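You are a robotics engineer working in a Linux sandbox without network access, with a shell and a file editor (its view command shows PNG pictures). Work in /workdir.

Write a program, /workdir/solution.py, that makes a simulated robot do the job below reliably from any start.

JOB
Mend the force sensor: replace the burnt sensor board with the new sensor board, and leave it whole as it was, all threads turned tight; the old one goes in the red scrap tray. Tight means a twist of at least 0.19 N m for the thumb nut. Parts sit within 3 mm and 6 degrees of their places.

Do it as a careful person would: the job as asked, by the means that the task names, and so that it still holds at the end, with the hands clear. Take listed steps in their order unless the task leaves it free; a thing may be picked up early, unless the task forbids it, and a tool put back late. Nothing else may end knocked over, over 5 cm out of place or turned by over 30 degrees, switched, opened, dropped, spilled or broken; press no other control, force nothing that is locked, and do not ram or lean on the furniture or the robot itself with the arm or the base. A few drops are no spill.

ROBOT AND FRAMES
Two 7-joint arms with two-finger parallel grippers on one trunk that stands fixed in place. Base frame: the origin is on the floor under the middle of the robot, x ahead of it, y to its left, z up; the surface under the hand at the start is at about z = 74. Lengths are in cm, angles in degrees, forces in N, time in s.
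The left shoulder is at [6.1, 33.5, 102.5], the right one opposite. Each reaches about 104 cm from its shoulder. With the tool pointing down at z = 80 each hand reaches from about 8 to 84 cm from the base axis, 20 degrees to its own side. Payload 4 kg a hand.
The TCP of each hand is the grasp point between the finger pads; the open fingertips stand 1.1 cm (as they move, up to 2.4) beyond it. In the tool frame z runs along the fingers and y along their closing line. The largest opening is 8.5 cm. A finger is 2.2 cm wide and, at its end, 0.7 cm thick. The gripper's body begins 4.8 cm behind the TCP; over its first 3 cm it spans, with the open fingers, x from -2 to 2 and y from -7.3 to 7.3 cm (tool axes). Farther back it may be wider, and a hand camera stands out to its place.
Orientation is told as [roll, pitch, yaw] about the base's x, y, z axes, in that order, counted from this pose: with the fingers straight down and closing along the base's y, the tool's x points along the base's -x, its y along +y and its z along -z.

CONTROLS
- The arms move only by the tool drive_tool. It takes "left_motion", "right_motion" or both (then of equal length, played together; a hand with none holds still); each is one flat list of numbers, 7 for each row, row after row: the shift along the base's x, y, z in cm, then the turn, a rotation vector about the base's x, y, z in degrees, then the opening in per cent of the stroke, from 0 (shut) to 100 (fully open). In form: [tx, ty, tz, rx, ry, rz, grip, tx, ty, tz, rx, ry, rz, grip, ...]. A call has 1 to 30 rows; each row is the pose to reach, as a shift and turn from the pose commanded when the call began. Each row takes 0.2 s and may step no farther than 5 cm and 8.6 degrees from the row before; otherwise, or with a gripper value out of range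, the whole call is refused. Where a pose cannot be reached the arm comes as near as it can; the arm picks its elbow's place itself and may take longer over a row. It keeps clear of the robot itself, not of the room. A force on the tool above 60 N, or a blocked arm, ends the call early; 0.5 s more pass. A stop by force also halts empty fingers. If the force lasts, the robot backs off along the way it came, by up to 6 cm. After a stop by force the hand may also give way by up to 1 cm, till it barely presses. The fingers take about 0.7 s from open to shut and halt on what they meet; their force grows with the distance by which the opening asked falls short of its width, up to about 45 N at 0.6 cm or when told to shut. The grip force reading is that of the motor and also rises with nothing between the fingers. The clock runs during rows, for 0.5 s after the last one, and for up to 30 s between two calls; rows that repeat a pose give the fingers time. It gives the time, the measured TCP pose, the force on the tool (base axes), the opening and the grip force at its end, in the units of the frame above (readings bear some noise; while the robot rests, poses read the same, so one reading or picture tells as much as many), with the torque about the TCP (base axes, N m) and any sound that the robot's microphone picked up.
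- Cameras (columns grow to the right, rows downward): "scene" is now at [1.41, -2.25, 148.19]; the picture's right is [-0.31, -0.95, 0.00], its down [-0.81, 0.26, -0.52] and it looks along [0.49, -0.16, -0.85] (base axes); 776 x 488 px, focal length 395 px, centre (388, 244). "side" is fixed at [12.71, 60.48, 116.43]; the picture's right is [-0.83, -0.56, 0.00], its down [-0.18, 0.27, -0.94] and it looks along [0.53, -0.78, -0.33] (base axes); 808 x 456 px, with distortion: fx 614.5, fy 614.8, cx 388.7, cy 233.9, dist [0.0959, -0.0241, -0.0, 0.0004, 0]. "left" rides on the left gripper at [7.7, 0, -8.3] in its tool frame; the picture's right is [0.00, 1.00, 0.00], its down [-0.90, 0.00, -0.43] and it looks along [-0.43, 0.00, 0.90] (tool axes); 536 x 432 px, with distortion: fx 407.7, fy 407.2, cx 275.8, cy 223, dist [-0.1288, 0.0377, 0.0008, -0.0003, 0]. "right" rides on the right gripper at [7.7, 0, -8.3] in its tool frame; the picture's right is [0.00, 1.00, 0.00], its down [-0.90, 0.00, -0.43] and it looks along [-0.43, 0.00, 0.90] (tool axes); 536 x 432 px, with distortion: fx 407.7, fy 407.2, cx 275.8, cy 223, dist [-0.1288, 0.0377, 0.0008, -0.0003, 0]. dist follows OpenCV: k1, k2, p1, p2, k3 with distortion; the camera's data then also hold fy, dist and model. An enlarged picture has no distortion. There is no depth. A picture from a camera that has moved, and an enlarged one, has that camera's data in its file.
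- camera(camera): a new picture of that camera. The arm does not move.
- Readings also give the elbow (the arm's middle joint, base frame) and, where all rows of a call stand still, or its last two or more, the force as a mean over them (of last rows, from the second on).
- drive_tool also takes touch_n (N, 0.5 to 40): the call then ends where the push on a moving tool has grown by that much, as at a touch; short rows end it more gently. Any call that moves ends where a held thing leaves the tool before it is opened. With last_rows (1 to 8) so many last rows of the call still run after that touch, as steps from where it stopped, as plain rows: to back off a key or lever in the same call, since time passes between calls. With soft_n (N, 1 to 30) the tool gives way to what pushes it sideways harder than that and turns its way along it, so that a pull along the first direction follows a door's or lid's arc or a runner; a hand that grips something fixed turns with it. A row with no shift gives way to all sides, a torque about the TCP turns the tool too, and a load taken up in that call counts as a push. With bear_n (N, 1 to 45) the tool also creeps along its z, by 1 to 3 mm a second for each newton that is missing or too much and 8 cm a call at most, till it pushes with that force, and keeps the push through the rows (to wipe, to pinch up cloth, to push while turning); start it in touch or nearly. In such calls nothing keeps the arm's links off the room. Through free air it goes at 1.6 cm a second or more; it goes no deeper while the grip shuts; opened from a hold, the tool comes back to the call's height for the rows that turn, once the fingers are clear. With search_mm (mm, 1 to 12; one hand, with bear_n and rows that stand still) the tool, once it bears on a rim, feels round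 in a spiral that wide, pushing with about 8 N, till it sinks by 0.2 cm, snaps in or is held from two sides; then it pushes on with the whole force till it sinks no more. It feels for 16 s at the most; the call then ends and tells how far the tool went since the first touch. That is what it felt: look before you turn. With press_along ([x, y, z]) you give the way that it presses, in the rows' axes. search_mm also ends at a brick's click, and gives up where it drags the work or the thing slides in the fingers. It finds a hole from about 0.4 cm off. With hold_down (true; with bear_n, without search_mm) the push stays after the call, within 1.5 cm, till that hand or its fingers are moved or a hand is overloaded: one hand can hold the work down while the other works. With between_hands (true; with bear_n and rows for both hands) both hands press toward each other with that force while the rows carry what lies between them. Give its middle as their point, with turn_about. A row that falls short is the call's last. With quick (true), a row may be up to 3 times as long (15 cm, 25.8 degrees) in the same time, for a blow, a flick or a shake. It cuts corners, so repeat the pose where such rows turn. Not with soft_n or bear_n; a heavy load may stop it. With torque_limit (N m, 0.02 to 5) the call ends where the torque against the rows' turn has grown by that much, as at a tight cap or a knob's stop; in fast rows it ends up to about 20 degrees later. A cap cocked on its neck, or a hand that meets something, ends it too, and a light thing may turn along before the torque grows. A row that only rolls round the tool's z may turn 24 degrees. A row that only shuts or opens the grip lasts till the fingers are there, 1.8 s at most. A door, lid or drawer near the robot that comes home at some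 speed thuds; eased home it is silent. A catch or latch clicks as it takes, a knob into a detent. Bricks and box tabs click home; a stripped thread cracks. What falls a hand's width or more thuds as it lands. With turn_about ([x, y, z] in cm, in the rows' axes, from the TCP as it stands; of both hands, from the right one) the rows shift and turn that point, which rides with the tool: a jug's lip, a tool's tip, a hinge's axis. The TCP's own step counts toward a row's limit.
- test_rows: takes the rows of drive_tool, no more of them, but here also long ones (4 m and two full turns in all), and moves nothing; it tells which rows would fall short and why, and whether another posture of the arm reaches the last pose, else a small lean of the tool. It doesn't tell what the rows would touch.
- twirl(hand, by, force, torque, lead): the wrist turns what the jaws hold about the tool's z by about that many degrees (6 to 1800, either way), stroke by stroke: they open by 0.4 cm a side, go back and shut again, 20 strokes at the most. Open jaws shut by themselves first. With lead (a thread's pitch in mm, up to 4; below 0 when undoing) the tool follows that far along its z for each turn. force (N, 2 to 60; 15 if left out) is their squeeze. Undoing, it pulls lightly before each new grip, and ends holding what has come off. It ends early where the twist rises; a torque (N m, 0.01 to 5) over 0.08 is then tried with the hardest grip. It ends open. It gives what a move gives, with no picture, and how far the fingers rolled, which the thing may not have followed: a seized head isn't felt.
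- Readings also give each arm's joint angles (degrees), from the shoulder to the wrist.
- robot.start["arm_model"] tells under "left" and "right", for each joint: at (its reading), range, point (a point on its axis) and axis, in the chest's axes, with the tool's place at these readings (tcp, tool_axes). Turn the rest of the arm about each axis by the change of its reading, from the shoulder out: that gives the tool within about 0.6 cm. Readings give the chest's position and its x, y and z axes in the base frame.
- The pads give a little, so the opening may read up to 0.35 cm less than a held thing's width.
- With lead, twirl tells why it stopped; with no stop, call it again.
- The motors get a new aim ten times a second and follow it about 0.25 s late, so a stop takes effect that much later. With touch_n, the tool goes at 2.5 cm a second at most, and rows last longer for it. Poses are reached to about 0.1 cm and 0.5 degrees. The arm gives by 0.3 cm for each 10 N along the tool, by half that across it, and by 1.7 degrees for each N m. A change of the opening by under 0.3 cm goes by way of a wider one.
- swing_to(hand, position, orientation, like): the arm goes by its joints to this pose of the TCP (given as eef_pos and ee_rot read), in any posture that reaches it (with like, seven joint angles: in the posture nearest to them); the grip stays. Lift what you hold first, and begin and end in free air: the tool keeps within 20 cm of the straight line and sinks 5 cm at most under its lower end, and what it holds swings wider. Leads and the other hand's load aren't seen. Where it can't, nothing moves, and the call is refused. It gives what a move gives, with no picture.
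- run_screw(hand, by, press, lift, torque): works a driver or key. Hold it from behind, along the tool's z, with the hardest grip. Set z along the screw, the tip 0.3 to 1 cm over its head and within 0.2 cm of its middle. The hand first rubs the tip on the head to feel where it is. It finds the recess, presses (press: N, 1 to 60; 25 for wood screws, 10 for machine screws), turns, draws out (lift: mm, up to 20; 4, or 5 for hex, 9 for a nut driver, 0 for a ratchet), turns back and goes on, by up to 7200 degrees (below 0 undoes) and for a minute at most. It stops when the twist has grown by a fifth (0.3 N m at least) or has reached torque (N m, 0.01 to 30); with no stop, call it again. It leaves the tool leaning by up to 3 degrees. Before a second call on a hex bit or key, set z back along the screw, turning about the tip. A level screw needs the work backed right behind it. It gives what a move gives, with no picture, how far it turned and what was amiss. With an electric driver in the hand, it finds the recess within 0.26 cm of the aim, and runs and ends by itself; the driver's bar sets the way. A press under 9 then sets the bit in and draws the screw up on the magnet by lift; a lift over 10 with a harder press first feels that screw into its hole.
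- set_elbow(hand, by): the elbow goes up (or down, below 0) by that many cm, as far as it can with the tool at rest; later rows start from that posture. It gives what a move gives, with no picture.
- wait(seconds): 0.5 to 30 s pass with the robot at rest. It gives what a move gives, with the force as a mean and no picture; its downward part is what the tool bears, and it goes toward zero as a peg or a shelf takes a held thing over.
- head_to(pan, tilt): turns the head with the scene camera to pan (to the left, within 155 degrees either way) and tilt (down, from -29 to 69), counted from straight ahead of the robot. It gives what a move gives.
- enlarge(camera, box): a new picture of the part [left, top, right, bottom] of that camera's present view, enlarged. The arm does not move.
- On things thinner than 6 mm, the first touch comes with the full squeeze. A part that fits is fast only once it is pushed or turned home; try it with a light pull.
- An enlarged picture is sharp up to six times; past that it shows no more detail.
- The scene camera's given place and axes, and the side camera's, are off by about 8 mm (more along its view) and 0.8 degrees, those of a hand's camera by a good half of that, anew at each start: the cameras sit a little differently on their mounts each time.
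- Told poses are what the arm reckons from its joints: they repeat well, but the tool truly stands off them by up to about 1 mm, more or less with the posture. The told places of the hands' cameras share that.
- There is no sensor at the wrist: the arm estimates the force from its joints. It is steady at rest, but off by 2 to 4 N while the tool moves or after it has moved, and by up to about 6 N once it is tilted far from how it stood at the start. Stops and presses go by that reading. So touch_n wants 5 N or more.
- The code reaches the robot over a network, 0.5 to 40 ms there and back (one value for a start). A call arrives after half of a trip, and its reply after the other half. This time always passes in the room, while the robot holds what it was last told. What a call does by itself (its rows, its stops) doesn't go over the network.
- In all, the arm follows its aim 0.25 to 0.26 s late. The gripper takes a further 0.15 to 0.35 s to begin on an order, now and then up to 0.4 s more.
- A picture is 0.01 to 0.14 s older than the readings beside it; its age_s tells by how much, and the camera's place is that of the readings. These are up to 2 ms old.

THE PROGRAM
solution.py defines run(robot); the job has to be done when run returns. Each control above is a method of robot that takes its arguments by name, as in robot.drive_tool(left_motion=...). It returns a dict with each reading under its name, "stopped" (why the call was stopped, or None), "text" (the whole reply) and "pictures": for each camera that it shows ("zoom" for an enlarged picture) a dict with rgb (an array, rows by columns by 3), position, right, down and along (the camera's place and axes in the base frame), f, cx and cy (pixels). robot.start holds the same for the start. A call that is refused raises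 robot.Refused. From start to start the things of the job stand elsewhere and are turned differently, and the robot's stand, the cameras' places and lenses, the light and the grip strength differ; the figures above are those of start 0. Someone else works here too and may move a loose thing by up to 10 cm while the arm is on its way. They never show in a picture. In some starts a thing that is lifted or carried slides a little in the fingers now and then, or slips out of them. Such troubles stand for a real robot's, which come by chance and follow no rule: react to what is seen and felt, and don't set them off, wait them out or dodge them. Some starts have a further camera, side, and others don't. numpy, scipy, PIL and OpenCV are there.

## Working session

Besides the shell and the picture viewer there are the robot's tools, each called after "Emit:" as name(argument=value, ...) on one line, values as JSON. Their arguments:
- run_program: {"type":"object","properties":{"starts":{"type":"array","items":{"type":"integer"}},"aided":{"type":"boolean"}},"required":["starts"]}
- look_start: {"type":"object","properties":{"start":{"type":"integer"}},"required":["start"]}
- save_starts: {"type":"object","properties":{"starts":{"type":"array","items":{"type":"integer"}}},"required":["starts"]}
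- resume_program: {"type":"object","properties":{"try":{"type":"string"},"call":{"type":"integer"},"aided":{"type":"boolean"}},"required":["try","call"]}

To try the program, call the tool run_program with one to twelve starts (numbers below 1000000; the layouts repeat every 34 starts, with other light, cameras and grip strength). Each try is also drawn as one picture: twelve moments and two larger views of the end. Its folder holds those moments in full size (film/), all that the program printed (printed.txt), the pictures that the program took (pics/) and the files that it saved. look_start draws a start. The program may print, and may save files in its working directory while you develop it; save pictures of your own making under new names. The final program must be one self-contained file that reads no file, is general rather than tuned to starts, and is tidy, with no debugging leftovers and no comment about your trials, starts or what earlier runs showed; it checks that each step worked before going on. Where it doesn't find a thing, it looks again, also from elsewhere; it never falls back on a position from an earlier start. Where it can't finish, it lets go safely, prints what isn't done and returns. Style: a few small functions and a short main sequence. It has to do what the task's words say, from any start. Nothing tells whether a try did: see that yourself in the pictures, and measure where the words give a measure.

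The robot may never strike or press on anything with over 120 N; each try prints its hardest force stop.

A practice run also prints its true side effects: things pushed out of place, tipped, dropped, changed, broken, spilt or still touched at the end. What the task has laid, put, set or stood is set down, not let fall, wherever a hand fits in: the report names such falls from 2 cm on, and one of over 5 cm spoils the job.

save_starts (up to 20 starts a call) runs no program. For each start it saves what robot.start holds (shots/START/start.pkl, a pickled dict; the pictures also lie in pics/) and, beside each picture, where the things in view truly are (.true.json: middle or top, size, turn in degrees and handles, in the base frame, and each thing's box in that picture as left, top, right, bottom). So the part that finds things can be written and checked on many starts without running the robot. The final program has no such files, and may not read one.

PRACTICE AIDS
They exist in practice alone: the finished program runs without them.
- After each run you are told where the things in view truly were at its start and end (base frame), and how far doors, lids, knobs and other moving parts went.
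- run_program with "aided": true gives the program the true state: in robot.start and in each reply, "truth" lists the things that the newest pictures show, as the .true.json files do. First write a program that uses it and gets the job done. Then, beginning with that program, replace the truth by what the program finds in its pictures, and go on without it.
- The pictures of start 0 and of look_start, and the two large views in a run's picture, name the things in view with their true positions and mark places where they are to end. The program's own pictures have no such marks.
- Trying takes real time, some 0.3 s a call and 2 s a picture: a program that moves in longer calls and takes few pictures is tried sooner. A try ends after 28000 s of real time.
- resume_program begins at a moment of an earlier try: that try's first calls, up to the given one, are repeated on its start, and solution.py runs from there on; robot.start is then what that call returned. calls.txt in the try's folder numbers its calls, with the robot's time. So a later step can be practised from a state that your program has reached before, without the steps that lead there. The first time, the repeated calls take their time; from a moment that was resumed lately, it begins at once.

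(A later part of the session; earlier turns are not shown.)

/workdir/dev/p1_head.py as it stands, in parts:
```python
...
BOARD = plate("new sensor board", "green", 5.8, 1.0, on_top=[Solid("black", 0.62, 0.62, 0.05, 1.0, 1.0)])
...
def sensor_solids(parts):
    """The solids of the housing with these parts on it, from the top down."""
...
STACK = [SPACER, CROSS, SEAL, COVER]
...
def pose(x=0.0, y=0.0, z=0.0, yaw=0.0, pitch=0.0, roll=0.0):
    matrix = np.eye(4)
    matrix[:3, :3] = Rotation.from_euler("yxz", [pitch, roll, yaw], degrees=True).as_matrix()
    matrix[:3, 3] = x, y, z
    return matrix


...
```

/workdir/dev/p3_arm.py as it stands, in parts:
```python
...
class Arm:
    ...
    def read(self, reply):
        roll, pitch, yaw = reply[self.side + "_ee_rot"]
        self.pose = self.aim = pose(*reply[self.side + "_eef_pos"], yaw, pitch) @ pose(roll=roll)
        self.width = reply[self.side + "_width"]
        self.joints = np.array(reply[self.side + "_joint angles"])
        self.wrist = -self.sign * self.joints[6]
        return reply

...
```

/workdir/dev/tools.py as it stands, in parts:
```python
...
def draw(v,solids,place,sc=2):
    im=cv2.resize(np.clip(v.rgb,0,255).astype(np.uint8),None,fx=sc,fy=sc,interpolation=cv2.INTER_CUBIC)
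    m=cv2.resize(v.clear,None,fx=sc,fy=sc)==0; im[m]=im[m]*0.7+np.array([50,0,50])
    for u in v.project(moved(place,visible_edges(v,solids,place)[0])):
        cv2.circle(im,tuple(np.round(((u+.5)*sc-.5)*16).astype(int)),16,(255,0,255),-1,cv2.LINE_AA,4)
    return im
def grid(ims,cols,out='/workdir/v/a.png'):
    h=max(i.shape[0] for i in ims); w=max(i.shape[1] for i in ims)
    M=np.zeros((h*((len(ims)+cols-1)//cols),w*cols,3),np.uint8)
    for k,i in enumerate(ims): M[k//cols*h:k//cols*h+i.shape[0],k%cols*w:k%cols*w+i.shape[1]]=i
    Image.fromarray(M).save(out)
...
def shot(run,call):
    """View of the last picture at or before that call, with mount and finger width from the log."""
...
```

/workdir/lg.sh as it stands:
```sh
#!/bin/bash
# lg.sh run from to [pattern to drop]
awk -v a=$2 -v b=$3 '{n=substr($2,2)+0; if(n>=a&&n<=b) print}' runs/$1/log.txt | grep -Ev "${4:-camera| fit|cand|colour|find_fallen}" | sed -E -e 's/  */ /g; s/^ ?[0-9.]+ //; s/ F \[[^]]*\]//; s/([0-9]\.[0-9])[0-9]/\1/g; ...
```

```bash
cd /workdir && W=200 ./lg.sh 025_start30 186 300 "camera|cand|colour| fit|find_fallen" | grep -v "w 8.5"
```

```text
#186 drive l 1 [48.5 37.9 76.1] [0.2 0.2 90.1] w 6.6 0.0 j [3 110 100]
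#187 drive l 1 [48.5 37.9 79.6] [0.1 0.3 90.1] w 6.6 0.0 j [3 109 100]
#187 >> take_off spacer frame
#188 drive l 12 [59.5 6.2 88.2] [0.2 -0.1 90.4] w 6.6 0.0 j [4 65 65]
#189 track_sensor [burnt bspacer frame] -> True [59.5 5.1 73.9 90.1 0. 0. ]
#189 sensor_shows [burnt bspacer frame] -> True 
#189 >> take spacer frame [59.5 5.1 77.9 90.1 0. 0. ] G(0.0 [59.5 5.1 80.2 90.1 0. 0. ] 6.4)
#190 drive l 2 [59.4 5.1 82.3] [-0.1 0.0 90.3] w 6.4 0.1 j [3 68 64]
#191 drive l 7 {'touch_n': 8} [59.5 5.1 80.2] [-0.1 0.0 90.3] w 6.4 0.2 j [3 69 64]
#192 drive l 1 [59.5 5.1 80.2] [-0.1 0.0 90.3] w 5.2 42.6 j [3 69 64]
#193 drive l 12 {'touch_n': 20} [59.5 5.1 86.0] [-0.1 0.0 90.3] w 5.2 42.9 j [3 66 64]
#193 >> park 
#193 >> set_down [39.6 12.7 73.9 90.1 0. 0. ]
#194 drive l 14 [39.6 12.6 79.7] [-0.1 0.0 90.3] w 5.2 43.0 j [1 116 60]
#195 drive l 6 {'touch_n': 8} [39.7 12.4 77.3] [-0.1 0.5 90.4] w 3.1 0.1 j [0 116 60] stops so far: 1 the hardest at 60 N stopped in row 6 (left hand): the force on the tool passed its limit at 60 N (
#195 !! Setback: the spacer frame slipped out of the fingers
#195 >> recover 
#196 wait {'seconds': 1} stops so far: 1 the hardest at 60 N
#197 drive l 6 [39.6 12.5 88.1] [-0.1 0.5 90.4] w 0.0 32.0 j [0 111 59] stops so far: 1 the hardest at 60 N
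#198 drive l 10 [36.0 46.0 101.9] [0.0 0.0 89.8] w 0.0 32.5 j [16 107 116] stops so far: 1 the hardest at 60 N
#198 >> take_off spacer frame
#198 >> set_right spacer frame
#200 drive l 21 [41.8 11.6 91.2] [-0.3 -0.2 -99.8] w 8.4 0.1 j [20 104 -100] stops so far: 1 the hardest at 60 N
#202 drive l 10 [43.0 12.6 95.2] [0.0 0.1 -180.0] w 8.4 0.0 j [2 99 -28] stops so far: 1 the hardest at 60 N
#204 drive l 11 [38.4 13.7 91.2] [-0.3 -0.1 90.1] w 8.4 0.1 j [-18 110 51] stops so far: 1 the hardest at 60 N
#206 drive l 2 [45.5 13.7 91.2] [0.1 -0.1 90.3] w 8.4 0.1 j [-15 99 56] stops so far: 1 the hardest at 60 N
#207 make_out [] spacer frame -> [[41.3 12.6 73.9 84.4 0. 0. ]0] []
#207 >> take_off burnt b
#208 drive l 5 [59.5 6.1 88.2] [0.1 -0.2 90.3] w 8.4 0.0 j [-13 64 56] stops so far: 1 the hardest at 60 N
#209 track_sensor [burnt b] -> True [59.5 5.1 73.9 90.1 0. 0. ]
#209 sensor_shows [burnt b] -> True 
#209 >> take burnt b [59.5 5.1 76.9 90.1 0. 0. ] G(0.0 [59.5 5.1 79.1 90.1 0. 0. ] 7.0)
#210 drive l 2 [59.5 5.1 81.1] [0.1 -0.2 90.3] w 7.0 0.1 j [-13 68 55] stops so far: 1 the hardest at 60 N
#211 drive l 7 {'touch_n': 8} [59.5 5.1 79.1] [0.1 -0.2 90.3] w 7.0 0.1 j [-12 68 55] stops so far: 1 the hardest at 60 N
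#212 drive l 1 [59.5 5.1 79.1] [0.1 -0.2 90.3] w 5.8 43.7 j [-12 68 55] stops so far: 1 the hardest at 60 N
#213 drive l 14 {'touch_n': 20} [59.5 5.1 85.8] [0.1 -0.2 90.3] w 5.8 43.3 j [-13 65 55] stops so far: 1 the hardest at 60 N
#213 >> park 
#213 >> set_down [ 55.5 49. 73.9 -89.8 0. 0. ]
#214 drive l 22 [53.2 36.9 80.1] [0.3 0.0 90.4] w 0.4 0.0 j [-15 99 82] stops so far: 1 the hardest at 60 N stopped in row 19 (left hand): the held thing left the tool; the commanded pose is now the m
#214 !! Setback: the burnt b slipped out of the fingers
#214 >> recover 
#215 wait {'seconds': 1} stops so far: 1 the hardest at 60 N
#216 drive l 5 [53.2 36.7 88.3] [0.2 -0.2 90.2] w 0.0 28.3 j [-17 94 84] stops so far: 1 the hardest at 60 N
#217 drive l 6 [35.9 45.9 101.9] [-0.1 0.3 90.2] w 0.0 28.5 j [-17 106 112] stops so far: 1 the hardest at 60 N
#217 >> take_off burnt b
#217 >> set_right burnt b
#226 make_out [] burnt b -> [[ 54.6 34.6 74.5 -86.5 -6.4 -1.5]0] []
#226 >> take burnt b [ 54.6 34.6 74.5 -86.5 -6.4 -1.5] G(2.7 [ 54.7 35.2 76.8 -86.5 -14.4 -1.5] 7.0)
#227 drive l 6 [54.7 35.6 78.8] [-1.8 -14.3 -86.3] w 7.0 0.1 j [16 94 -57] stops so far: 1 the hardest at 60 N
#228 drive l 7 {'touch_n': 8} [54.7 35.1 76.9] [-1.8 -14.3 -86.2] w 7.0 0.0 j [15 95 -56] stops so far: 1 the hardest at 60 N
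#229 drive l 1 [54.8 35.2 77.2] [-1.8 -14.2 -86.0] w 5.8 43.5 j [15 95 -56] stops so far: 1 the hardest at 60 N
#230 drive l 6 {'touch_n': 20} [54.6 35.1 79.8] [-1.8 -14.2 -86.0] w 5.8 43.4 j [16 95 -58] stops so far: 1 the hardest at 60 N
#230 >> park 
#231 >> set_down [ 39.6 46.6 73.9 -89.8 0. 0. ]
#232 drive l 9 [39.7 46.9 80.2] [0.1 -8.1 -90.2] w 0.0 33.2 j [18 118 -36] stops so far: 1 the hardest at 60 N stopped in row 9 (left hand): the held thing left the tool; the commanded pose is now the
#232 !! Setback: the burnt b slipped out of the fingers
#232 >> recover 
#233 wait {'seconds': 1} stops so far: 1 the hardest at 60 N
#234 drive l 5 [39.7 46.9 88.3] [0.1 -8.0 -90.2] w 0.0 32.7 j [23 113 -43] stops so far: 1 the hardest at 60 N
#235 drive l 23 [36.0 46.0 101.9] [-0.2 0.0 90.2] w 0.0 32.4 j [-3 107 113] stops so far: 1 the hardest at 60 N
#235 >> take_off burnt b
#235 >> set_right burnt b
#244 make_out [] burnt b -> [[42.2 45.6 73.9 87.9 0. 0. ]0] []
#244 >> scrap burnt b
#246 recognise scrap tray -> [70.9 35.2 73.9 90.0 0. 0. ] []
#246 >> fetch burnt b
#246 >> pick burnt b
#248 recognise burnt b -> [42.1 45.6 73.9 88.2 0. 0. ] []
#249 drive l 3 [42.2 45.7 79.2] [-0.1 0.0 -91.7] w 7.0 0.0 j [24 118 -44] stops so far: 1 the hardest at 60 N
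#250 recognise burnt b -> [42.1 45.6 73.9 88.2 0. 0. ] []
#250 >> take burnt b [42.1 45.6 73.9 88.2 0. 0. ] G(0.2 [ 42.1 45.6 76.1 -91.7 0. 0. ] 7.0)
#251 drive l 1 [42.1 45.5 78.2] [-0.1 0.0 -91.7] w 7.0 0.1 j [23 119 -43] stops so far: 1 the hardest at 60 N
#252 drive l 7 {'touch_n': 8} [42.2 45.6 76.1] [0.0 -0.1 -91.8] w 7.0 0.1 j [21 119 -41] stops so far: 1 the hardest at 60 N
#253 drive l 1 [42.2 45.5 76.2] [0.0 -0.1 -91.8] w 5.8 43.2 j [21 119 -41] stops so far: 1 the hardest at 60 N
#254 drive l 6 {'touch_n': 20} [42.1 45.6 79.1] [0.0 0.0 -91.8] w 5.8 43.7 j [24 118 -43] stops so far: 1 the hardest at 60 N
#255 drive l 13 [56.0 40.5 80.2] [0.0 0.2 -91.2] w 0.0 30.7 j [27 93 -60] stops so far: 1 the hardest at 60 N stopped in row 8 (left hand): the held thing left the tool; the commanded pose is now the 
#255 !! Setback: the burnt b slipped out of the fingers
#255 >> recover 
#256 wait {'seconds': 1} stops so far: 1 the hardest at 60 N
#257 drive l 5 [55.9 40.6 88.2] [0.1 0.2 -91.1] w 0.0 34.6 j [30 89 -63] stops so far: 1 the hardest at 60 N
#258 drive l 22 [36.0 46.0 101.9] [0.0 -0.2 90.1] w 0.0 34.3 j [0 107 113] stops so far: 1 the hardest at 60 N
#258 >> scrap burnt b
#260 drive l 10 [71.6 34.8 88.1] [0.1 -0.2 90.2] w 8.4 0.0 j [-2 46 91] stops so far: 1 the hardest at 60 N
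#261 recognise scrap tray -> [71.0 35.1 73.9 89.9 0. 0. ] []
#261 >> fetch burnt b
#261 >> set_right burnt b
#262 drive l 10 [35.9 46.0 102.0] [-0.3 0.0 90.2] w 8.4 0.1 j [-2 107 113] stops so far: 1 the hardest at 60 N
#264 drive l 4 [46.1 46.0 91.3] [0.1 -0.1 100.0] w 8.4 0.1 j [0 103 98] stops so far: 1 the hardest at 60 N
#266 drive l 10 [47.2 45.1 95.3] [0.2 0.3 -179.9] w 8.4 0.0 j [18 98 24] stops so far: 1 the hardest at 60 N
#268 drive l 11 [49.6 44.1 91.3] [0.0 0.1 -89.8] w 8.4 0.1 j [39 98 -55] stops so far: 1 the hardest at 60 N
#270 drive l 2 [42.6 44.0 91.3] [0.1 0.0 -89.9] w 8.4 0.0 j [41 111 -54] stops so far: 1 the hardest at 60 N
#271 make_out [] burnt b -> [[44.7 44.8 74.6 82.6 3.7 -9. ]0] []
#271 >> take burnt b [44.7 44.8 74.6 82.6 3.7 -9. ] G(0.2 [ 44.4 45.0 76.8 -97.3 -3.7 9. ] 7.0)
#272 drive l 6 [44.1 45.2 78.8] [8.7 -3.6 -98.1] w 7.0 0.1 j [21 121 -16] stops so far: 1 the hardest at 60 N
#273 drive l 7 {'touch_n': 8} [44.5 45.1 76.8] [8.8 -3.6 -98.0] w 7.0 0.0 j [18 121 -13] stops so far: 1 the hardest at 60 N
#274 drive l 1 [44.5 45.0 76.8] [8.8 -3.6 -98.0] w 5.8 43.7 j [18 122 -13] stops so far: 1 the hardest at 60 N
#275 drive l 6 {'touch_n': 20} [44.4 45.0 79.8] [8.8 -3.6 -98.0] w 5.8 43.4 j [23 121 -18] stops so far: 1 the hardest at 60 N
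#275 >> park 
#276 >> set_down [39.3 -0.5 73.9 90.1 0. 0. ]
#277 drive l 25 [39.3 -0.5 79.6] [-0.3 0.2 90.0] w 5.8 43.5 j [-7 100 38] stops so far: 1 the hardest at 60 N
#278 drive l 6 {'touch_n': 8} [39.3 -0.5 76.9] [-0.3 0.2 90.0] w 5.8 43.5 j [-7 101 38] stops so far: 1 the hardest at 60 N
#279 drive l 9 {'touch_n': 6} [39.3 -0.5 76.2] [-0.3 0.2 90.1] w 5.8 42.9 j [-6 101 38] stops so far: 1 the hardest at 60 N TOUCH
#280 drive l 1 [39.2 -0.5 76.1] [0.2 0.1 90.1] w 6.6 0.1 j [-7 101 38] stops so far: 1 the hardest at 60 N
#281 drive l 1 [39.2 -0.5 79.6] [0.1 0.2 90.1] w 6.6 0.0 j [-8 100 38] stops so far: 1 the hardest at 60 N
#282 drive l 16 [35.9 46.0 101.9] [0.1 0.0 90.0] w 6.6 0.1 j [8 107 114] stops so far: 1 the hardest at 60 N
#291 make_out [] burnt b -> [[39.3 -0.3 73.9 90.0 0. 0. ]0] []
#291 >> pick burnt b
#293 recognise burnt b -> [39.3 -0.4 73.9 90.1 0. 0. ] []
#294 drive l 3 [39.2 -0.3 79.0] [0.0 -0.1 90.5] w 7.0 0.0 j [-8 100 38] stops so far: 1 the hardest at 60 N
#295 recognise burnt b -> [39.3 -0.3 73.9 90.2 0. 0. ] []
#295 >> take burnt b [39.3 -0.3 73.9 90.2 0. 0. ] G(0.1 [39.3 -0.3 76.1 90.2 0. 0. ] 7.0)
#296 drive l 1 [39.3 -0.3 78.1] [0.0 0.0 90.4] w 7.0 0.1 j [-7 101 38] stops so far: 1 the hardest at 60 N
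#297 drive l 7 {'touch_n': 8} [39.3 -0.4 76.1] [0.0 -0.1 90.4] w 7.0 0.2 j [-7 101 37] stops so far: 1 the hardest at 60 N
#298 drive l 1 [39.3 -0.4 76.1] [-0.1 -0.1 90.0] w 5.8 43.1 j [-7 101 37] stops so far: 1 the hardest at 60 N
#299 drive l 6 {'touch_n': 20} [39.2 -0.3 79.2] [-0.1 0.0 90.0] w 0.0 21.9 j [-8 100 38] stops so far: 1 the hardest at 60 N stopped in row 6 (left hand): the held thing left the tool; the commanded p
#299 !! Setback: the burnt b slipped out of the fingers
#299 >> recover 
#300 wait {'seconds': 1} stops so far: 1 the hardest at 60 N
```

```bash
cd /workdir && grep -E "#(6|7|8) " runs/025_start27/log.txt | cut -c1-220; grep -E "#5 " runs/025_start27/log.txt | cut -c1-250; echo; grep -h "calibrate" runs/02[05]*/log.txt runs/018*/log.txt| sed -E 's/.*-> //; s/  */ /g'; grep -h feel_table runs/02*/log.txt runs/018*/log.txt | awk '{printf "%.2f ", $NF}'
```

```text
  14.9 #6       drive r 16  [46.58, -0.66, 78.51] [0.6, -0.2, -89.8] w 2.97 0.0 F [-5.3, -1.8, 4.7] j [-13, 90, 40]
  16.1 #7       drive r 28 {'touch_n': 6} [46.6, -0.66, 78.46] [0.9, -0.2, -89.7] w 2.97 0.1 F [-4.6, 0.7, 1.9] j [-13, 91, 40] TOUCH
  17.2 #8       drive r 28 {'touch_n': 6} [46.61, -0.68, 78.5] [0.9, -0.1, -89.8] w 2.97 0.1 F [-4.0, 0.8, 1.7] j [-13, 91, 40] TOUCH
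  17.2 #8    feel_table  -> None 76.152
   9.4 #5       camera {'camera': 'scene'}
   9.4 #5    candidates  [s,s,s,s] 74.00 -> [[57.  -0.8 74.  90.   0.   0. ]] 
   9.4 #5    candidates  [s] 74.00 -> [[69.3 26.8 74.  10.   0.   0. ]] 
   9.4 #5    candidates  [s] 74.00 -> [[ 64.8 -16.4  74.  120.    0.    0. ]] 
   9.4 #5 >> measure_up 

[54.51 0.07 76.15 89.81 0. 0. ] [-0.47 1.35 -1.74 -0.43 0.1 -0.13]
[ 54.37 -0.09 76.15 -90.27 0. 0. ] [ 0.12 0.89 -0.85 0.04 0.16 -0.28]
[59.44 -5.1 74.04 89.95 0. 0. ] [-0.05 -0.19 0.03 0.33 0.46 0.14]
[ 59.54 -5.04 74.04 -90.51 0. 0. ] [-0.1 0.29 -0.3 0.15 -0.28 0.14]
[ 59.58 -10.1 73.98 90.03 0. 0. ] [ 0.07 0.2 1.21 0.14 0.26 -0.33]
[ 59.49 -10.16 73.98 -89.75 0. 0. ] [ 0.33 0.16 -0.8 -0.32 0.16 -0.32]
[ 59.46 4.9 73.99 -89.99 0. 0. ] [-0.33 -0.77 -0.46 0.34 0.33 -0.5 ]
[59.56 5.16 73.99 90.03 0. 0. ] [-0.55 0.48 0.17 0.2 -0.08 -0.12]
[ 64.42 5.11 74.02 -90.06 0. 0. ] [ 0.64 0. 0.68 0.81 -0.28 -0.22]
[64.46 5.02 74.02 88.7 0. 0. ] [0.21 0.25 0.45 0.71 0.16 0.07]
[59.6 -9.98 73.95 90.22 0. 0. ] [-0.27 0.16 -0.36 0.06 0.1 -0.02]
[ 59.46 -9.9 73.95 -90.15 0. 0. ] [-0.24 0.2 -0.75 -0.1 0.25 -0.07]
[ 64.65 0.05 73.99 -90.24 0. 0. ] [-0.21 0.16 -0.03 0.19 0.32 -0.24]
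[64.6 -0.02 73.99 89.98 0. 0. ] [-0.18 -0.33 -0.38 0.38 -0.14 0.34]
[ 64.48 -14.93 74. 90.45 0. 0. ] [-0.9 0.21 1.06 -0.03 -0.09 -0.13]
[ 64.48 -15.05 74. -90.4 0. 0. ] [ 0.34 0.7 0.92 -0.09 0.2 -0.31]
[ 69.5 -5. 74. -90.29 0. 0. ] [-0.33 0.45 0.18 0.25 0.2 -0.41]
[47.99 20.28 74. 89.56 0. 0. ] [-0.19 -0.03 -0.32 -0.08 0.06 -0.52]
[64.38 -0.07 73.95 89.38 0. 0. ] [ 0.11 0.28 0.39 0.15 -0.32 0.07]
[ 69.48 -5.08 73.99 -89.96 0. 0. ] [ 0.55 0.24 -0.63 -0.03 0.12 -0.1 ]
[ 69.56 -5.01 74.02 -90.24 0. 0. ] [-0.01 0.12 0.06 -0.08 -0.12 -0.08]
[50.24 18.93 74.02 91.42 0. 0. ] [-0.64 0.11 -1.03 -0.46 0.21 -0.11]
[ 54.37 -5.04 73.99 -89.96 0. 0. ] [ 0.28 -0.2 -0.16 -0.58 0.32 -0.01]
[34.36 -0.11 73.99 89.94 0. 0. ] [-0.26 -0.36 -0.29 0.25 0.17 -0.02]
[64.6 0.01 74.02 89.86 0. 0. ] [ 0.09 -0.5 0.33 0.06 0.03 -0.17]
[ 74.99 -12.59 74.02 14.36 0. 0. ] [ 0.2 -0.35 1.17 0.19 -0.32 -0.2 ]
[ 64.43 -9.99 73.97 -90.61 0. 0. ] [0.04 0.25 0.14 0.38 0.12 0.21]
[47.17 16.91 73.97 90.4 0. 0. ] [ 0.46 -0.27 -0.06 0.31 -0.02 0.44]
[64.54 4.99 74. 89.53 0. 0. ] [-0.05 -0.07 0.29 0.35 -0. -0.22]
[54.58 4.96 74.01 90.02 0. 0. ] [-0.08 -0.03 -0.3 -0.94 0.8 0.04]
[ 64.56 -5.06 73.98 -90.29 0. 0. ] [ 0.34 -0.01 0.15 0.05 -0.54 -0.13]
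[43.56 10.07 73.98 89.69 0. 0. ] [-0.02 -0.73 0.76 -0. 0.02 -0.71]
[64.39 -0. 74.04 90.35 0. 0. ] [-0.16 0.17 -0.69 -0.47 0.35 -0.14]
[ 59.47 -10.01 73.98 -90.27 0. 0. ] [ 0.3 0.03 0.35 0.39 -0.04 0.57]
[54.11 14.26 73.98 88.33 0. 0. ] [-0.44 -0.14 0.63 0.97 -0.11 -0.42]
74.01 74.01 73.99 73.96 73.98 73.98 74.02 73.97 73.97 74.02 76.15 74.04 73.98 73.99 74.02 73.95 73.99 74.00 74.00 73.95 73.99 74.02 73.99 74.02 73.97 74.00 74.01 73.98 74.04 73.98 
```

```bash
cd /workdir && W=200 ./lg.sh 025_start28 208 260 "camera|drive"; echo; W=200 ./lg.sh 025_start31 219 240 "camera|drive"; echo;  W=200 ./lg.sh 025_start31 330 350 "camera|cand"
```

```text
#210 >> scrap burnt b
#212 swing r 0 {'position': [36.0 -46.0 102.0] 'orientation': [0 0 -90] 'like': [-24 5 0 107 0 69 114]} [36.0 -46.0 102.0] [-0.1 0.1 -90.1] w 6.6 0.0 j [-4 106 113]
#214 candidates [s] 74.0 -> [[71.1 25. 74.0 90. 0. 0. ]] 
#214 fit [] [s] [71.1 25. 74.0 90. 0. 0. ] -> [[70.9 25.1 74.0 89.9 0. 0. ]0.7] 
#214 colour_share s [70.9 25.1 74.0 89.9 0. 0. ] -> 0.9 
#214 recognise scrap tray -> [70.9 25.1 74.0 89.9 0. 0. ] []
#214 >> fetch burnt b
#214 >> pick burnt b
#216 candidates [s] 74.0 -> [[53.7 15.4 74.0 90. 0. 0. ]] 
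#216 fit [] [s] [53.7 15.4 74.0 90. 0. 0. ] -> [[53.6 15.3 74.0 89.2 0. 0. ]0.9] 
#216 colour_share s [53.6 15.3 74.0 89.2 0. 0. ] -> 1.0 
#216 recognise burnt b -> [53.6 15.3 74.0 89.2 0. 0. ] []
#216 candidates [s] 74.0 -> [[ 59.7 7.9 74.0 -90.5 0. 0. ][ 53.7 14.5 74.0 -90.5 0. 0. ]] 
#216 fit [] [s] [ 59.7 7.9 74.0 -90.5 0. 0. ] -> [[ 59.7 7.9 74.0 -69.8 0. 0. ]0.9] 
#216 colour_share s [ 59.7 7.9 74.0 -69.8 0. 0. ] -> 1.0 
#216 recognise first nut -> [ 59.7 7.9 74.0 -90.5 0. 0. ] []
#218 candidates [s] 74.0 -> [[53.7 15.4 74.0 90. 0. 0. ]] 
#218 fit [] [s] [53.7 15.4 74.0 90. 0. 0. ] -> [[53.6 15.4 74.0 89.1 0. 0. ]0.8] 
#218 colour_share s [53.6 15.4 74.0 89.1 0. 0. ] -> 1.0 
#218 recognise burnt b -> [53.6 15.4 74.0 89.1 0. 0. ] []
#218 >> take burnt b [53.6 15.4 74.0 89.1 0. 0. ] G(0.2 [53.6 15.4 76.2 89.1 0. 0. ] 7.0)
#224 candidates [s] 74.0 -> [[71.1 25. 74.0 90. 0. 0. ]] 
#224 fit [] [s] [71.1 25. 74.0 90. 0. 0. ] -> [[71.1 24.9 74.0 88.3 0. 0. ]0.5] 
#224 recognise scrap tray -> None []
#224 !! Setback: the scrap tray is no longer where it was
#224 >> recover 
#225 wait {'seconds': 1}
#226 >> park 
#227 >> set_down [54.6 15.7 74.0 88.7 0. 0. ]
#233 >> scrap burnt b
#234 candidates [s] 74.0 -> [[72. 25. 74.0 90. 0. 0. ]] 
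#236 candidates [s] 74.0 -> [[71.1 25. 74.0 90. 0. 0. ]] 
#236 fit [] [s] [71.1 25. 74.0 90. 0. 0. ] -> [[71.0 25.0 74.0 89.8 0. 0. ]0.7] 
#236 colour_share s [71.0 25.0 74.0 89.8 0. 0. ] -> 0.9 
#236 recognise scrap tray -> [71.0 25.0 74.0 89.8 0. 0. ] []
#236 >> fetch burnt b
#236 >> set_right burnt b
#236 >> find_fallen burnt b
#238 candidates [s] 74.0 -> [[55.2 16. 74.0 90. 0. 0. ][ 54.9 -44.6 74.0 90. 0. 0. ]] 
#246 fit [] [s] [ 54.5 15.6 73.7 -91.7 0.1 0.4] -> [[ 54.5 15.6 73.9 -91.4 0.8 0.3 ]0.9] 
#246 fit [] [s] [ 54.5 15.6 73.7 -91.7 0.1 -9.5] -> [[ 54.4 15.6 73.9 -91.3 0.9 -0.8]0.9] 
#246 fit [] [s] [ 54.5 15.6 73.7 -91.8 0.1 10.4] -> [[ 54.5 15.6 73.9 -91.4 0.7 1.7 ]0.9] 
#246 fit [] [s] [ 54.4 15.6 73.9 -91.3 0. 0. ] -> [[ 54.4 15.6 73.9 -91.3 0. 0. ]0.9] 
#246 fit [] [s] [ 54.5 15.6 74.0 -91.7 0. 0. ] -> [[ 54.4 15.6 73.9 -91.3 0. 0. ]0.9] 
#246 make_out [] burnt b -> [[ 54.4 15.6 73.9 -91.3 0. 0. ]0] []
#246 >> pick burnt b
#248 candidates [s] 74.0 -> [[54.3 15.7 74.0 90. 0. 0. ]] 
#248 fit [] [s] [54.3 15.7 74.0 90. 0. 0. ] -> [[54.4 15.6 74.0 88.7 0. 0. ]0.9] 
#248 colour_share s [54.4 15.6 74.0 88.7 0. 0. ] -> 1.0 
#248 recognise burnt b -> [54.4 15.6 74.0 88.7 0. 0. ] []
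#248 candidates [s] 74.0 -> [[ 59.7 8.2 74.0 -90.5 0. 0. ][ 54.6 14.8 74.0 -90.5 0. 0. ]] 
#248 fit [] [s] [ 59.7 8.2 74.0 -90.5 0. 0. ] -> [[ 59.6 7.9 74.0 -79.0 0. 0. ]0.1] 
#248 fit [] [s] [ 54.6 14.8 74.0 -90.5 0. 0. ] -> [[ 54.7 14.9 74.0 -86.8 0. 0. ]0.4] 
#248 recognise first nut -> None []
#250 candidates [s] 74.0 -> [[54.6 15.7 74.0 90. 0. 0. ]] 
#250 fit [] [s] [54.6 15.7 74.0 90. 0. 0. ] -> [[54.4 15.7 74.0 88.6 0. 0. ]0.8] 
#250 colour_share s [54.4 15.7 74.0 88.6 0. 0. ] -> 1.0 
#250 recognise burnt b -> [54.4 15.7 74.0 88.6 0. 0. ] []
#250 >> take burnt b [54.4 15.7 74.0 88.6 0. 0. ] G(0.2 [54.4 15.7 76.2 88.6 0. 0. ] 7.0)
#256 candidates [s] 74.0 -> [[71.1 25. 74.0 90. 0. 0. ]] 
#256 fit [] [s] [71.1 25. 74.0 90. 0. 0. ] -> [[70.9 24.9 74.0 90.0 0. 0. ]1.0] 
#256 colour_share s [70.9 24.9 74.0 90.0 0. 0. ] -> 1.0 
#256 recognise scrap tray -> [70.9 24.9 74.0 90.0 0. 0. ] []
#256 >> set_down [70.9 24.9 74.4 90.0 0. 0. ]

#220 candidates [s] 74.0 -> [[76.2 35.2 74.0 90. 0. 0. ]] 
#220 fit [] [s] [76.2 35.2 74.0 90. 0. 0. ] -> [[76.1 35.2 74.0 88.9 0. 0. ]0.5] 
#220 colour_share s [76.1 35.2 74.0 88.9 0. 0. ] -> 0.9 
#220 recognise scrap tray -> [76.1 35.2 74.0 88.9 0. 0. ] []
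#220 >> set_down [76.1 35.2 74.4 88.9 0. 0. ]
#227 candidates [s] 74.0 -> [[75.9 35.2 74.0 90. 0. 0. ]] 
#227 fit [] [s] [75.9 35.2 74.0 90. 0. 0. ] -> [[75.7 35. 74.0 89.0 0. 0. ]0.4] 
#227 recognise scrap tray -> None []
#227 candidates [s] 74.4 -> [[76.2 35.5 74.4 90. 0. 0. ]] 
#227 fit [] [s] [76.2 35.5 74.4 90. 0. 0. ] -> [[76.0 35.5 74.4 88.2 0. 0. ]0.6] 
#227 colour_share s [76.0 35.5 74.4 88.2 0. 0. ] -> 1.0 
#227 recognise burnt b -> [76.0 35.5 74.4 88.2 0. 0. ] []
#227 in_tray burnt b -> False 
#227 !! Setback: the burnt b is not seen in the tray
#227 >> recover 
#228 wait {'seconds': 1}
#229 >> scrap burnt b
#230 candidates [s] 74.0 -> [[76.2 34.6 74.0 90. 0. 0. ]] 
#232 candidates [s] 74.0 -> [[75.9 35.2 74.0 90. 0. 0. ]] 
#232 fit [] [s] [75.9 35.2 74.0 90. 0. 0. ] -> [[76. 35.0 74.0 88.8 0. 0. ]1.0] 
#232 colour_share s [76. 35.0 74.0 88.8 0. 0. ] -> 1.0 
#232 recognise scrap tray -> [76. 35.0 74.0 88.8 0. 0. ] []
#232 candidates [s] 74.0 -> [[76.2 35.5 74.0 90. 0. 0. ]] 
#232 fit [] [s] [76.2 35.5 74.0 90. 0. 0. ] -> [[76.2 35.5 74.0 87.8 0. 0. ]0.6] 
#232 colour_share s [76.2 35.5 74.0 87.8 0. 0. ] -> 1.0 
#232 recognise burnt b -> [76.2 35.5 74.0 87.8 0. 0. ] []
#234 candidates [s] 74.0 -> [[75.9 34.9 74.0 90. 0. 0. ]] 
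#234 fit [] [s] [75.9 34.9 74.0 90. 0. 0. ] -> [[75.9 35.0 74.0 88.9 0. 0. ]0.9] 
#234 colour_share s [75.9 35.0 74.0 88.9 0. 0. ] -> 1.0 
#234 recognise scrap tray -> [75.9 35.0 74.0 88.9 0. 0. ] []
#234 candidates [s] 74.4 -> [[76.2 35.5 74.4 90. 0. 0. ]] 
#234 fit [] [s] [76.2 35.5 74.4 90. 0. 0. ] -> [[76.1 35.4 74.4 88.3 0. 0. ]0.9] 
#234 colour_share s [76.1 35.4 74.4 88.3 0. 0. ] -> 1.0 
#234 recognise burnt b -> [76.1 35.4 74.4 88.3 0. 0. ] []
#234 in_tray burnt b -> True 
#234 >> put_on new b
#234 >> fetch new b
#234 >> pick new b
#236 candidates [s] 74.0 -> [[ 57.3 -12.5 74.0 130. 0. 0. ]] 
#236 fit [] [ss] [ 57.3 -12.5 74.0 130. 0. 0. ] -> [[ 57.3 -12.5 74.0 125.3 0. 0. ]0.9] 
#236 colour_share s [ 57.3 -12.5 74.0 125.3 0. 0. ] -> 1.0 
#236 recognise new b -> [ 57.3 -12.5 74.0 125.3 0. 0. ] []
#238 candidates [s] 74.0 -> [[ 57.3 -12.5 74.0 130. 0. 0. ]] 
#238 fit [] [ss] [ 57.3 -12.5 74.0 130. 0. 0. ] -> [[ 57.2 -12.4 74.0 125.0 0. 0. ]0.9] 
#238 colour_share s [ 57.2 -12.4 74.0 125.0 0. 0. ] -> 1.0 
#238 recognise new b -> [ 57.2 -12.4 74.0 125.0 0. 0. ] []
#238 >> take new b [ 57.2 -12.4 74.0 125.0 0. 0. ] G(0.0 [ 57.2 -12.4 76.1 125.0 0. 0. ] 7.0)

#330 drive l 1 [54.0 -2.3 78.9] [-0.1 -0.1 118.7] w 3.8 0.1 j [0 71 25]
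#331 drive l 7 {'touch_n': 8} [54.1 -2.3 76.9] [-0.1 -0.1 118.7] w 3.8 0.0 j [0 72 25]
#332 drive l 1 [54.1 -2.3 77.0] [-0.1 -0.1 119.2] w 2.5 42.7 j [0 72 25]
#333 drive l 6 {'touch_n': 20} [54.0 -2.3 80.0] [-0.1 -0.1 119.2] w 2.5 42.7 j [0 71 25]
#333 >> start_thread first nut
#333 >> line_up [ 64.1 1.2 83.4 -83.6 0. 0. ]
#334 drive l 24 [64.1 1.2 86.9] [0.2 0.2 -83.8] w 2.5 42.8 j [34 46 -112]
#335 fit [] [s] [ 64.1 1.2 83.9 -83.8 0.2 0.2 ] -> [[ 64.1 1.2 83.9 -83.8 0.2 0.2 ]0.8] 
#335 measure_load left -> True [ 0.0 -0.0 -3. -0. 0. 0. ] world [ 64.1 1.2 83.9 -83.8 0.2 0.2 ] []
#336 drive l 2 [64.1 1.3 86.3] [0.1 0.2 -83.8] w 2.5 42.8 j [34 47 -112]
#337 drive l 9 {'touch_n': 5} [64.1 1.3 85.9] [0.1 0.2 -83.8] w 2.4 42.8 j [34 47 -112] TOUCH
#338 drive l 30 {'bear_n': 5} [64.1 1.0 85.9] [-0.4 -0.1 35.0] w 2.4 42.9 j [-15 46 110]
#339 drive l 7 {'touch_n': 7} [64.1 1.2 86.4] [-0.2 -0.2 35.0] w 2.4 43.2 j [-15 46 110]
#340 drive l 4 {'touch_n': 7} [64.1 0.9 86.9] [-0.2 -0.2 35.0] w 2.4 43.1 j [-15 45 110]
#340 pulls_free left -> True 
#340 >> line_up [ 64.1 1.2 83.4 -83.6 0. 0. ]
#341 drive l 30 [64.1 1.2 88.2] [0.2 0.1 -83.9] w 2.4 42.6 j [30 45 -114]
#342 drive l 1 [64.1 1.1 86.9] [0.1 0.2 -83.5] w 2.4 43.3 j [30 46 -114]
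#343 fit [] [s] [ 64.1 1.1 83.9 -83.5 0.2 0.1 ] -> [[ 64.1 1.1 83.7 -83.5 0.2 0.1 ]0.2] 
#343 fit [] [s] [ 64.1 1.1 83.4 -83.5 0.2 0.1 ] -> [[ 64.1 1.1 83.6 -83.5 0.2 0.1 ]0.2] 
#343 fit [] [s] [ 64.1 1.1 83.9 -83.5 0.2 0.1 ] -> [[ 64.1 1.1 83.7 -83.5 0.2 0.1 ]0.1] 
#343 fit [] [s] [ 64.1 1.1 83.4 -83.5 0.2 0.1 ] -> [[ 64.1 1.1 83.2 -83.5 0.2 0.1 ]0.2] 
#343 fit [] [s] [ 64.1 1.0 83.9 -83.5 0.2 0.1 ] -> [[ 64.1 1.0 84.1 -83.5 0.2 0.1 ]0.0] 
#343 fit [] [s] [ 64.1 1.0 83.4 -83.5 0.2 0.1 ] -> [[ 64.1 1.0 83.6 -83.5 0.2 0.1 ]0.2] 
#343 fit [] [s] [ 64.1 1.1 83.9 -83.5 0.2 0.1 ] -> [[ 64.1 1.1 83.7 -83.5 0.2 0.1 ]0.2] 
#343 fit [] [s] [ 64.1 1.1 83.4 -83.5 0.2 0.1 ] -> [[ 64.1 1.1 83.6 -83.5 0.2 0.1 ]0.2] 
#343 fit [] [s] [ 64.1 1.1 83.9 -83.5 0.2 0.1 ] -> [[ 64.1 1.1 83.7 -83.5 0.2 0.1 ]0.1] 
#343 fit [] [s] [ 64.1 1.1 83.4 -83.5 0.2 0.1 ] -> [[ 64.1 1.1 83.2 -83.5 0.2 0.1 ]0.2] 
#343 fit [] [s] [ 64.1 1.0 83.9 -83.5 0.2 0.1 ] -> [[ 64.1 1.0 84.1 -83.5 0.2 0.1 ]0.0] 
#343 fit [] [s] [ 64.1 1.0 83.4 -83.5 0.2 0.1 ] -> [[ 64.1 1.0 83.6 -83.5 0.2 0.1 ]0.2] 
#343 fit [] [s] [ 64.1 1.1 83.9 -83.5 0.2 0.1 ] -> [[ 64.1 1.1 83.7 -83.5 0.2 0.1 ]0.2] 
#343 fit [] [s] [ 64.1 1.1 83.4 -83.5 0.2 0.1 ] -> [[ 64.1 1.1 83.6 -83.5 0.2 0.1 ]0.2] 
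#343 fit [] [s] [ 64.1 1.1 83.9 -83.5 0.2 0.1 ] -> [[ 64.1 1.1 83.7 -83.5 0.2 0.1 ]0.1] 
#343 fit [] [s] [ 64.1 1.1 83.4 -83.5 0.2 0.1 ] -> [[ 64.1 1.1 83.2 -83.5 0.2 0.1 ]0.2] 
#343 fit [] [s] [ 64.1 1.0 83.9 -83.5 0.2 0.1 ] -> [[ 64.1 1.0 84.1 -83.5 0.2 0.1 ]0.0] 
#343 fit [] [s] [ 64.1 1.0 83.4 -83.5 0.2 0.1 ] -> [[ 64.1 1.0 83.6 -83.5 0.2 0.1 ]0.2] 
#343 measure_load left -> False [ 0.0 -0.0 -3. -0. 0. 0. ] world [ 64.1 1.1 83.9 -83.5 0.2 0.1 ] []
#343 !! Setback: the first nut has shifted in the fingers
#343 >> recover 
#344 wait {'seconds': 1}
#345 drive l 1 [64.1 1.2 88.2] [0.1 0.2 -83.5] w 2.4 42.9 j [30 45 -114]
#345 >> park 
#346 >> set_down [60. -8. 74.0 87.8 0. 0. ]
#347 drive l 10 [60.0 -7.9 80.6] [-0.2 -0.2 -92.3] w 2.4 42.9 j [27 44 -114]
#348 drive l 6 {'touch_n': 8} [60.0 -7.9 77.7] [-0.2 -0.2 -92.3] w 2.4 42.8 j [26 46 -114]
#349 drive l 8 {'touch_n': 6} [60.0 -7.9 76.9] [0.2 -0.2 -92.3] w 2.3 42.9 j [26 46 -113]
#350 drive l 1 [60.0 -7.9 76.9] [0.2 -0.2 -92.3] w 3.1 0.1 j [26 46 -113]
```

```bash
cd /workdir && ls runs/025_start31/pics | grep png | tr '\n' ' ' | cut -c1-1200; grep -E "#(33[4-9]|34[0-3]) " runs/025_start31/log.txt | grep -v fit | cut -c1-200; grep track_sensor runs/025_start31/log.txt | sed -E 's/\[[a-z].*\] ->//'; cat dev/tools.py
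```

```text
000_left.png 000_right.png 000_scene.png 000_side.png 005_scene.png 014_right.png 017_right.png 019_right.png 022_right.png 024_right.png 028_left.png 031_left.png 033_left.png 036_left.png 038_left.png 041_left.png 119_left.png 190_left.png 202_left.png 214_left.png 226_left.png 238_left.png 250_left.png 252_left.png 254_left.png 261_left.png 268_left.png 271_scene.png 273_left.png 275_left.png 277_left.png 279_left.png 285_left.png 293_left.png 295_left.png 297_left.png 303_left.png 311_left.png 313_left.png 315_left.png 321_left.png 326_left.png 335_left.png 337_left.png 339_left.png 345_left.png 352_left.png 354_left.png 357_left.png 363_left.png 370_left.png 372_left.png 374_left.png 381_left.png 389_left.png 392_scene.png 399_scene.png 401_right.png 403_right.png 405_right.png 407_right.png 410_left.png 412_left.png 418_left.png 474_left.png 476_left.png 478_left.png 484_left.png 539_left.png 
 643.3 #334       drive l 24  [64.17, 1.24, 86.98] [0.2, 0.2, -83.8] w 2.56 42.8 F [0.1, 0.9, -0.4] j [34, 46, -112]
 643.3 #335       camera {'camera': 'left'}
 643.3 #335    measure_load left -> True [ 0.05 -0.01 -3.   -0.    0.    0.  ] world [ 64.18   1.2   83.98 -83.8    0.2    0.2 ] []
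 644.3 #336       drive l 2  [64.16, 1.33, 86.38] [0.1, 0.2, -83.8] w 2.56 42.8 F [0.8, -0.8, 0.4] j [34, 47, -112]
 646.7 #337       drive l 9 {'touch_n': 5} [64.18, 1.32, 85.94] [0.1, 0.2, -83.8] w 2.43 42.8 F [1.2, 1.2, 0.3] j [34, 47, -112] TOUCH
 653.8 #338       drive l 30 {'bear_n': 5} [64.15, 1.06, 85.99] [-0.4, -0.1, 35.0] w 2.43 42.9 F [0.8, 1.0, 5.9] j [-15, 46, 110]
 655.7 #339       drive l 7 {'touch_n': 7} [64.11, 1.25, 86.41] [-0.2, -0.2, 35.0] w 2.43 43.2 F [1.6, 1.0, -1.7] j [-15, 46, 110]
 657.1 #340       drive l 4 {'touch_n': 7} [64.12, 0.98, 86.93] [-0.2, -0.2, 35.0] w 2.43 43.1 F [1.5, 1.2, -1.7] j [-15, 45, 110]
 657.1 #340    pulls_free left -> True 
 657.1 #340 >> line_up  [ 64.17   1.24  83.42 -83.63   0.     0.  ]
 663.8 #341       drive l 30  [64.18, 1.23, 88.28] [0.2, 0.1, -83.9] w 2.43 42.6 F [1.2, 1.7, -1.5] j [30, 45, -114]
 664.5 #342       drive l 1  [64.18, 1.14, 86.91] [0.1, 0.2, -83.5] w 2.43 43.3 F [0.2, 1.2, -0.7] j [30, 46, -114]
 664.5 #343       camera {'camera': 'left'}
 664.5 #343    measure_load left -> False [ 0.05 -0.01 -3.   -0.    0.    0.  ] world [ 64.18   1.1   83.91 -83.5    0.2    0.1 ] []
 664.5 #343 !! Setback: the first thumb nut has shifted in the fingers
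 664.5 #343 >> recover 
  74.6 #31    track_sensor    True [64.52  5.1  74.02 88.72  0.    0.  ]
 216.6 #93    track_sensor    True [64.21  5.01 74.02 87.9   0.    0.  ]
 356.7 #155    track_sensor    True [64.35  5.09 74.02 88.01  0.    0.  ]
 374.9 #166    track_sensor    True [64.36  5.05 74.02 88.27  0.    0.  ]
 396.3 #177    track_sensor    True [64.32  5.06 74.02 88.22  0.    0.  ]
 417.7 #188    track_sensor    True [64.33  5.1  74.02 88.03  0.    0.  ]
 437.1 #199    track_sensor    True [64.3   5.02 74.02 88.14  0.    0.  ]
 526.5 #251    track_sensor    True [64.23  5.01 74.02 87.85  0.    0.  ]
 551.1 #268    track_sensor    True [64.19  4.95 74.02 87.51  0.    0.  ]
 583.1 #291    track_sensor    True [64.44  5.06 74.02 87.85  0.    0.  ]
 606.8 #308    track_sensor    True [64.26  5.   74.02 87.92  0.    0.  ]
 628.7 #325    track_sensor    True [64.32  5.04 74.02 87.82  0.    0.  ]
 870.3 #424    track_sensor    True [64.27  5.06 74.02 86.7   0.    0.  ]
1034.2 #486    track_sensor    True [64.16  5.12 74.02 86.56  0.    0.  ]
import json,glob,sys,time,pickle
from PIL import Image
exec(open('/workdir/dev/p1_head.py').read()); exec(open('/workdir/dev/p2_vision.py').read())
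np.set_printoptions(precision=3,suppress=True,linewidth=170)
def load(f):
    p=json.load(open(f.replace('.png','.json'))); p={k:(np.array(v) if isinstance(v,list) else v) for k,v in p.items()}
    p['rgb']=np.array(Image.open(f).convert('RGB')); return p
CAM=np.eye(4); CAM[:3]=np.transpose([[0,1,0],[.9026,0,.4305],[.4305,0,-.9026],[-7.73,0,8.42]])
def hview(f,w=8.5,mount=np.eye(4)):
    v=View(load(f),mount); v.hand=v.told@np.linalg.inv(CAM)
    t=fingertip(w)
    for sg in(1,-1):
        v.hide(moved(v.hand,[(x,sg*(w/2+y),z-t) for x in(-1.3,1.3) for y in(-.2,1.7) for z in(-.2,4)]))
        v.hide(moved(v.hand,[(x,sg*(w/2+y),z-t) for x in(-2,2) for y in(0,5) for z in(3.6,6)]))
    return v
def draw(v,solids,place,sc=2):
    im=cv2.resize(np.clip(v.rgb,0,255).astype(np.uint8),None,fx=sc,fy=sc,interpolation=cv2.INTER_CUBIC)
    m=cv2.resize(v.clear,None,fx=sc,fy=sc)==0; im[m]=im[m]*0.7+np.array([50,0,50])
    for u in v.project(moved(place,visible_edges(v,solids,place)[0])):
        cv2.circle(im,tuple(np.round(((u+.5)*sc-.5)*16).astype(int)),16,(255,0,255),-1,cv2.LINE_AA,4)
    return im
def grid(ims,cols,out='/workdir/v/a.png'):
    h=max(i.shape[0] for i in ims); w=max(i.shape[1] for i in ims)
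    M=np.zeros((h*((len(ims)+cols-1)//cols),w*cols,3),np.uint8)
    for k,i in enumerate(ims): M[k//cols*h:k//cols*h+i.shape[0],k%cols*w:k%cols*w+i.shape[1]]=i
    Image.fromarray(M).save(out)
def six(M): return np.r_[M[:3,3],Rotation.from_matrix(M[:3,:3]).as_euler('xyz',degrees=True)[::-1]]
def truth(s,name):
    for f in glob.glob(f'/workdir/shots/{s%34}/pics/*.true.json'):
        for t in json.load(open(f))['things']:
            if t['name']==name and 'centre' in t: return pose(*t['centre'][:2],t['foot_top_z'][0],t['yaw'])
FULL=[BURNT,SPACER,CROSS,SEAL,COVER,*NUTS]; NUT=list(NUTS)[0]
import re
def shot(run,call):
    """View of the last picture at or before that call, with mount and finger width from the log."""
    files=sorted((f for f in glob.glob(f'/workdir/runs/{run}/pics/*.png') if '/000_' not in f),key=lambda f:int(f.split('/')[-1].split('_')[0]))
    k=-1; mounts={'left':np.eye(4),'right':np.eye(4)}; w={'l':8.5,'r':8.5}
    for l in open(f'/workdir/runs/{run}/log.txt'):
        m=re.search(r'calibrate (\w+).*\[([^\[]*)\] *$',l)
        if m: mounts[m[1]]=pose(*map(float,m[2].split()))
    for l in open(f'/workdir/runs/{run}/log.txt'):
        m=re.match(r' *[\d.]+ #(\d+)',l)
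        if m and int(m[1])>call: break
        m=re.search(r'(?:drive|twirl) ([lr]) .* w ([\d.]+)',l)
        if m: w[m[1]]=float(m[2])
        if ' camera {' in l or ' enlarge {' in l: k+=1; ww=dict(w)
    f=files[k]; side=f.split('_')[-1][:-4]
    v=View(load(f),np.eye(4)) if side=='scene' else hview(f,ww[side[0]],mounts[side]); v.file=f; v.raw=load(f)['rgb']
    return v
def crop(v,P,half=70,sc=3,gamma=0.6):
    u=v.project(np.array(P,float)); im=cv2.getRectSubPix(v.raw,(2*half,2*half),tuple(map(float,np.round(u)+.5)))
    return cv2.resize((255*(im/255)**gamma).astype(np.uint8),None,fx=sc,fy=sc,interpolation=cv2.INTER_CUBIC)
exec(open('/workdir/dev/p3_arm.py').read()); exec(open('/workdir/dev/p4_job.py').read())
def bench(sensor,parts,places=None,table=74.):
    b=Bench.__new__(Bench); b.sensor=sensor; b.parts=parts; b.places=places or {}; b.table=table; return b
_de=differential_evolution; LAST={}
def differential_evolution(f,b,**k):
    r=_de(f,b,**k); g=f.__closure__[0].cell_contents; x=r.x[:,None]
    LAST.update(x=r.x,total=g(x)[0][0],area=g(x)[1][0],wider=g(x,.6)[0][0],nit=r.nit,gather=g); return r
def last(): return f"DE {LAST['x'].round(1)} t/a {LAST['total']/LAST['area']:.2f} w/a {LAST['wider']/LAST['area']:.2f} a {LAST['area']:.0f} it {LAST['nit']}"

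class FakeRobot:
    Refused=KeyError
    def __init__(s,run):
        s.start=pickle.load(open('/workdir/shots/0/start.pkl','rb'))
        s.pic=load(sorted(f for f in glob.glob(f'/workdir/runs/{run}/pics/*scene.png') if '/000_' not in f)[0])
    def head_to(s,**k): pass
    def camera(s,camera): return {'pictures':{'scene':s.pic}}
def fake(run):
    b=Bench(FakeRobot(run))
    for a in b.arms: a.retire=lambda h:None
    b.look_round(); return b
def six(M): return np.r_[M[:3,3],Rotation.from_matrix(M[:3,:3]).as_euler('yxz',degrees=True)[[2,0,1]]]
```

```bash
cd /workdir && cat > /tmp/a.py <<'EOF'
exec(open('dev/tools.py').read())
ims=[shot('025_start31',335).raw,shot('025_start31',343).raw, draw(shot('025_start31',424),sensor_solids([BOARD,*STACK,NUT]),pose(64.27,5.06,74.02,86.7),1)]
s=shot('025_start27',5).raw
ims+= [cv2.resize(s,(536,337)), shot('025_start28',224).raw, shot('025_start31',227).raw]
grid(ims,3)
EOF
python3 /tmp/a.py
```

```text
(no output)
```

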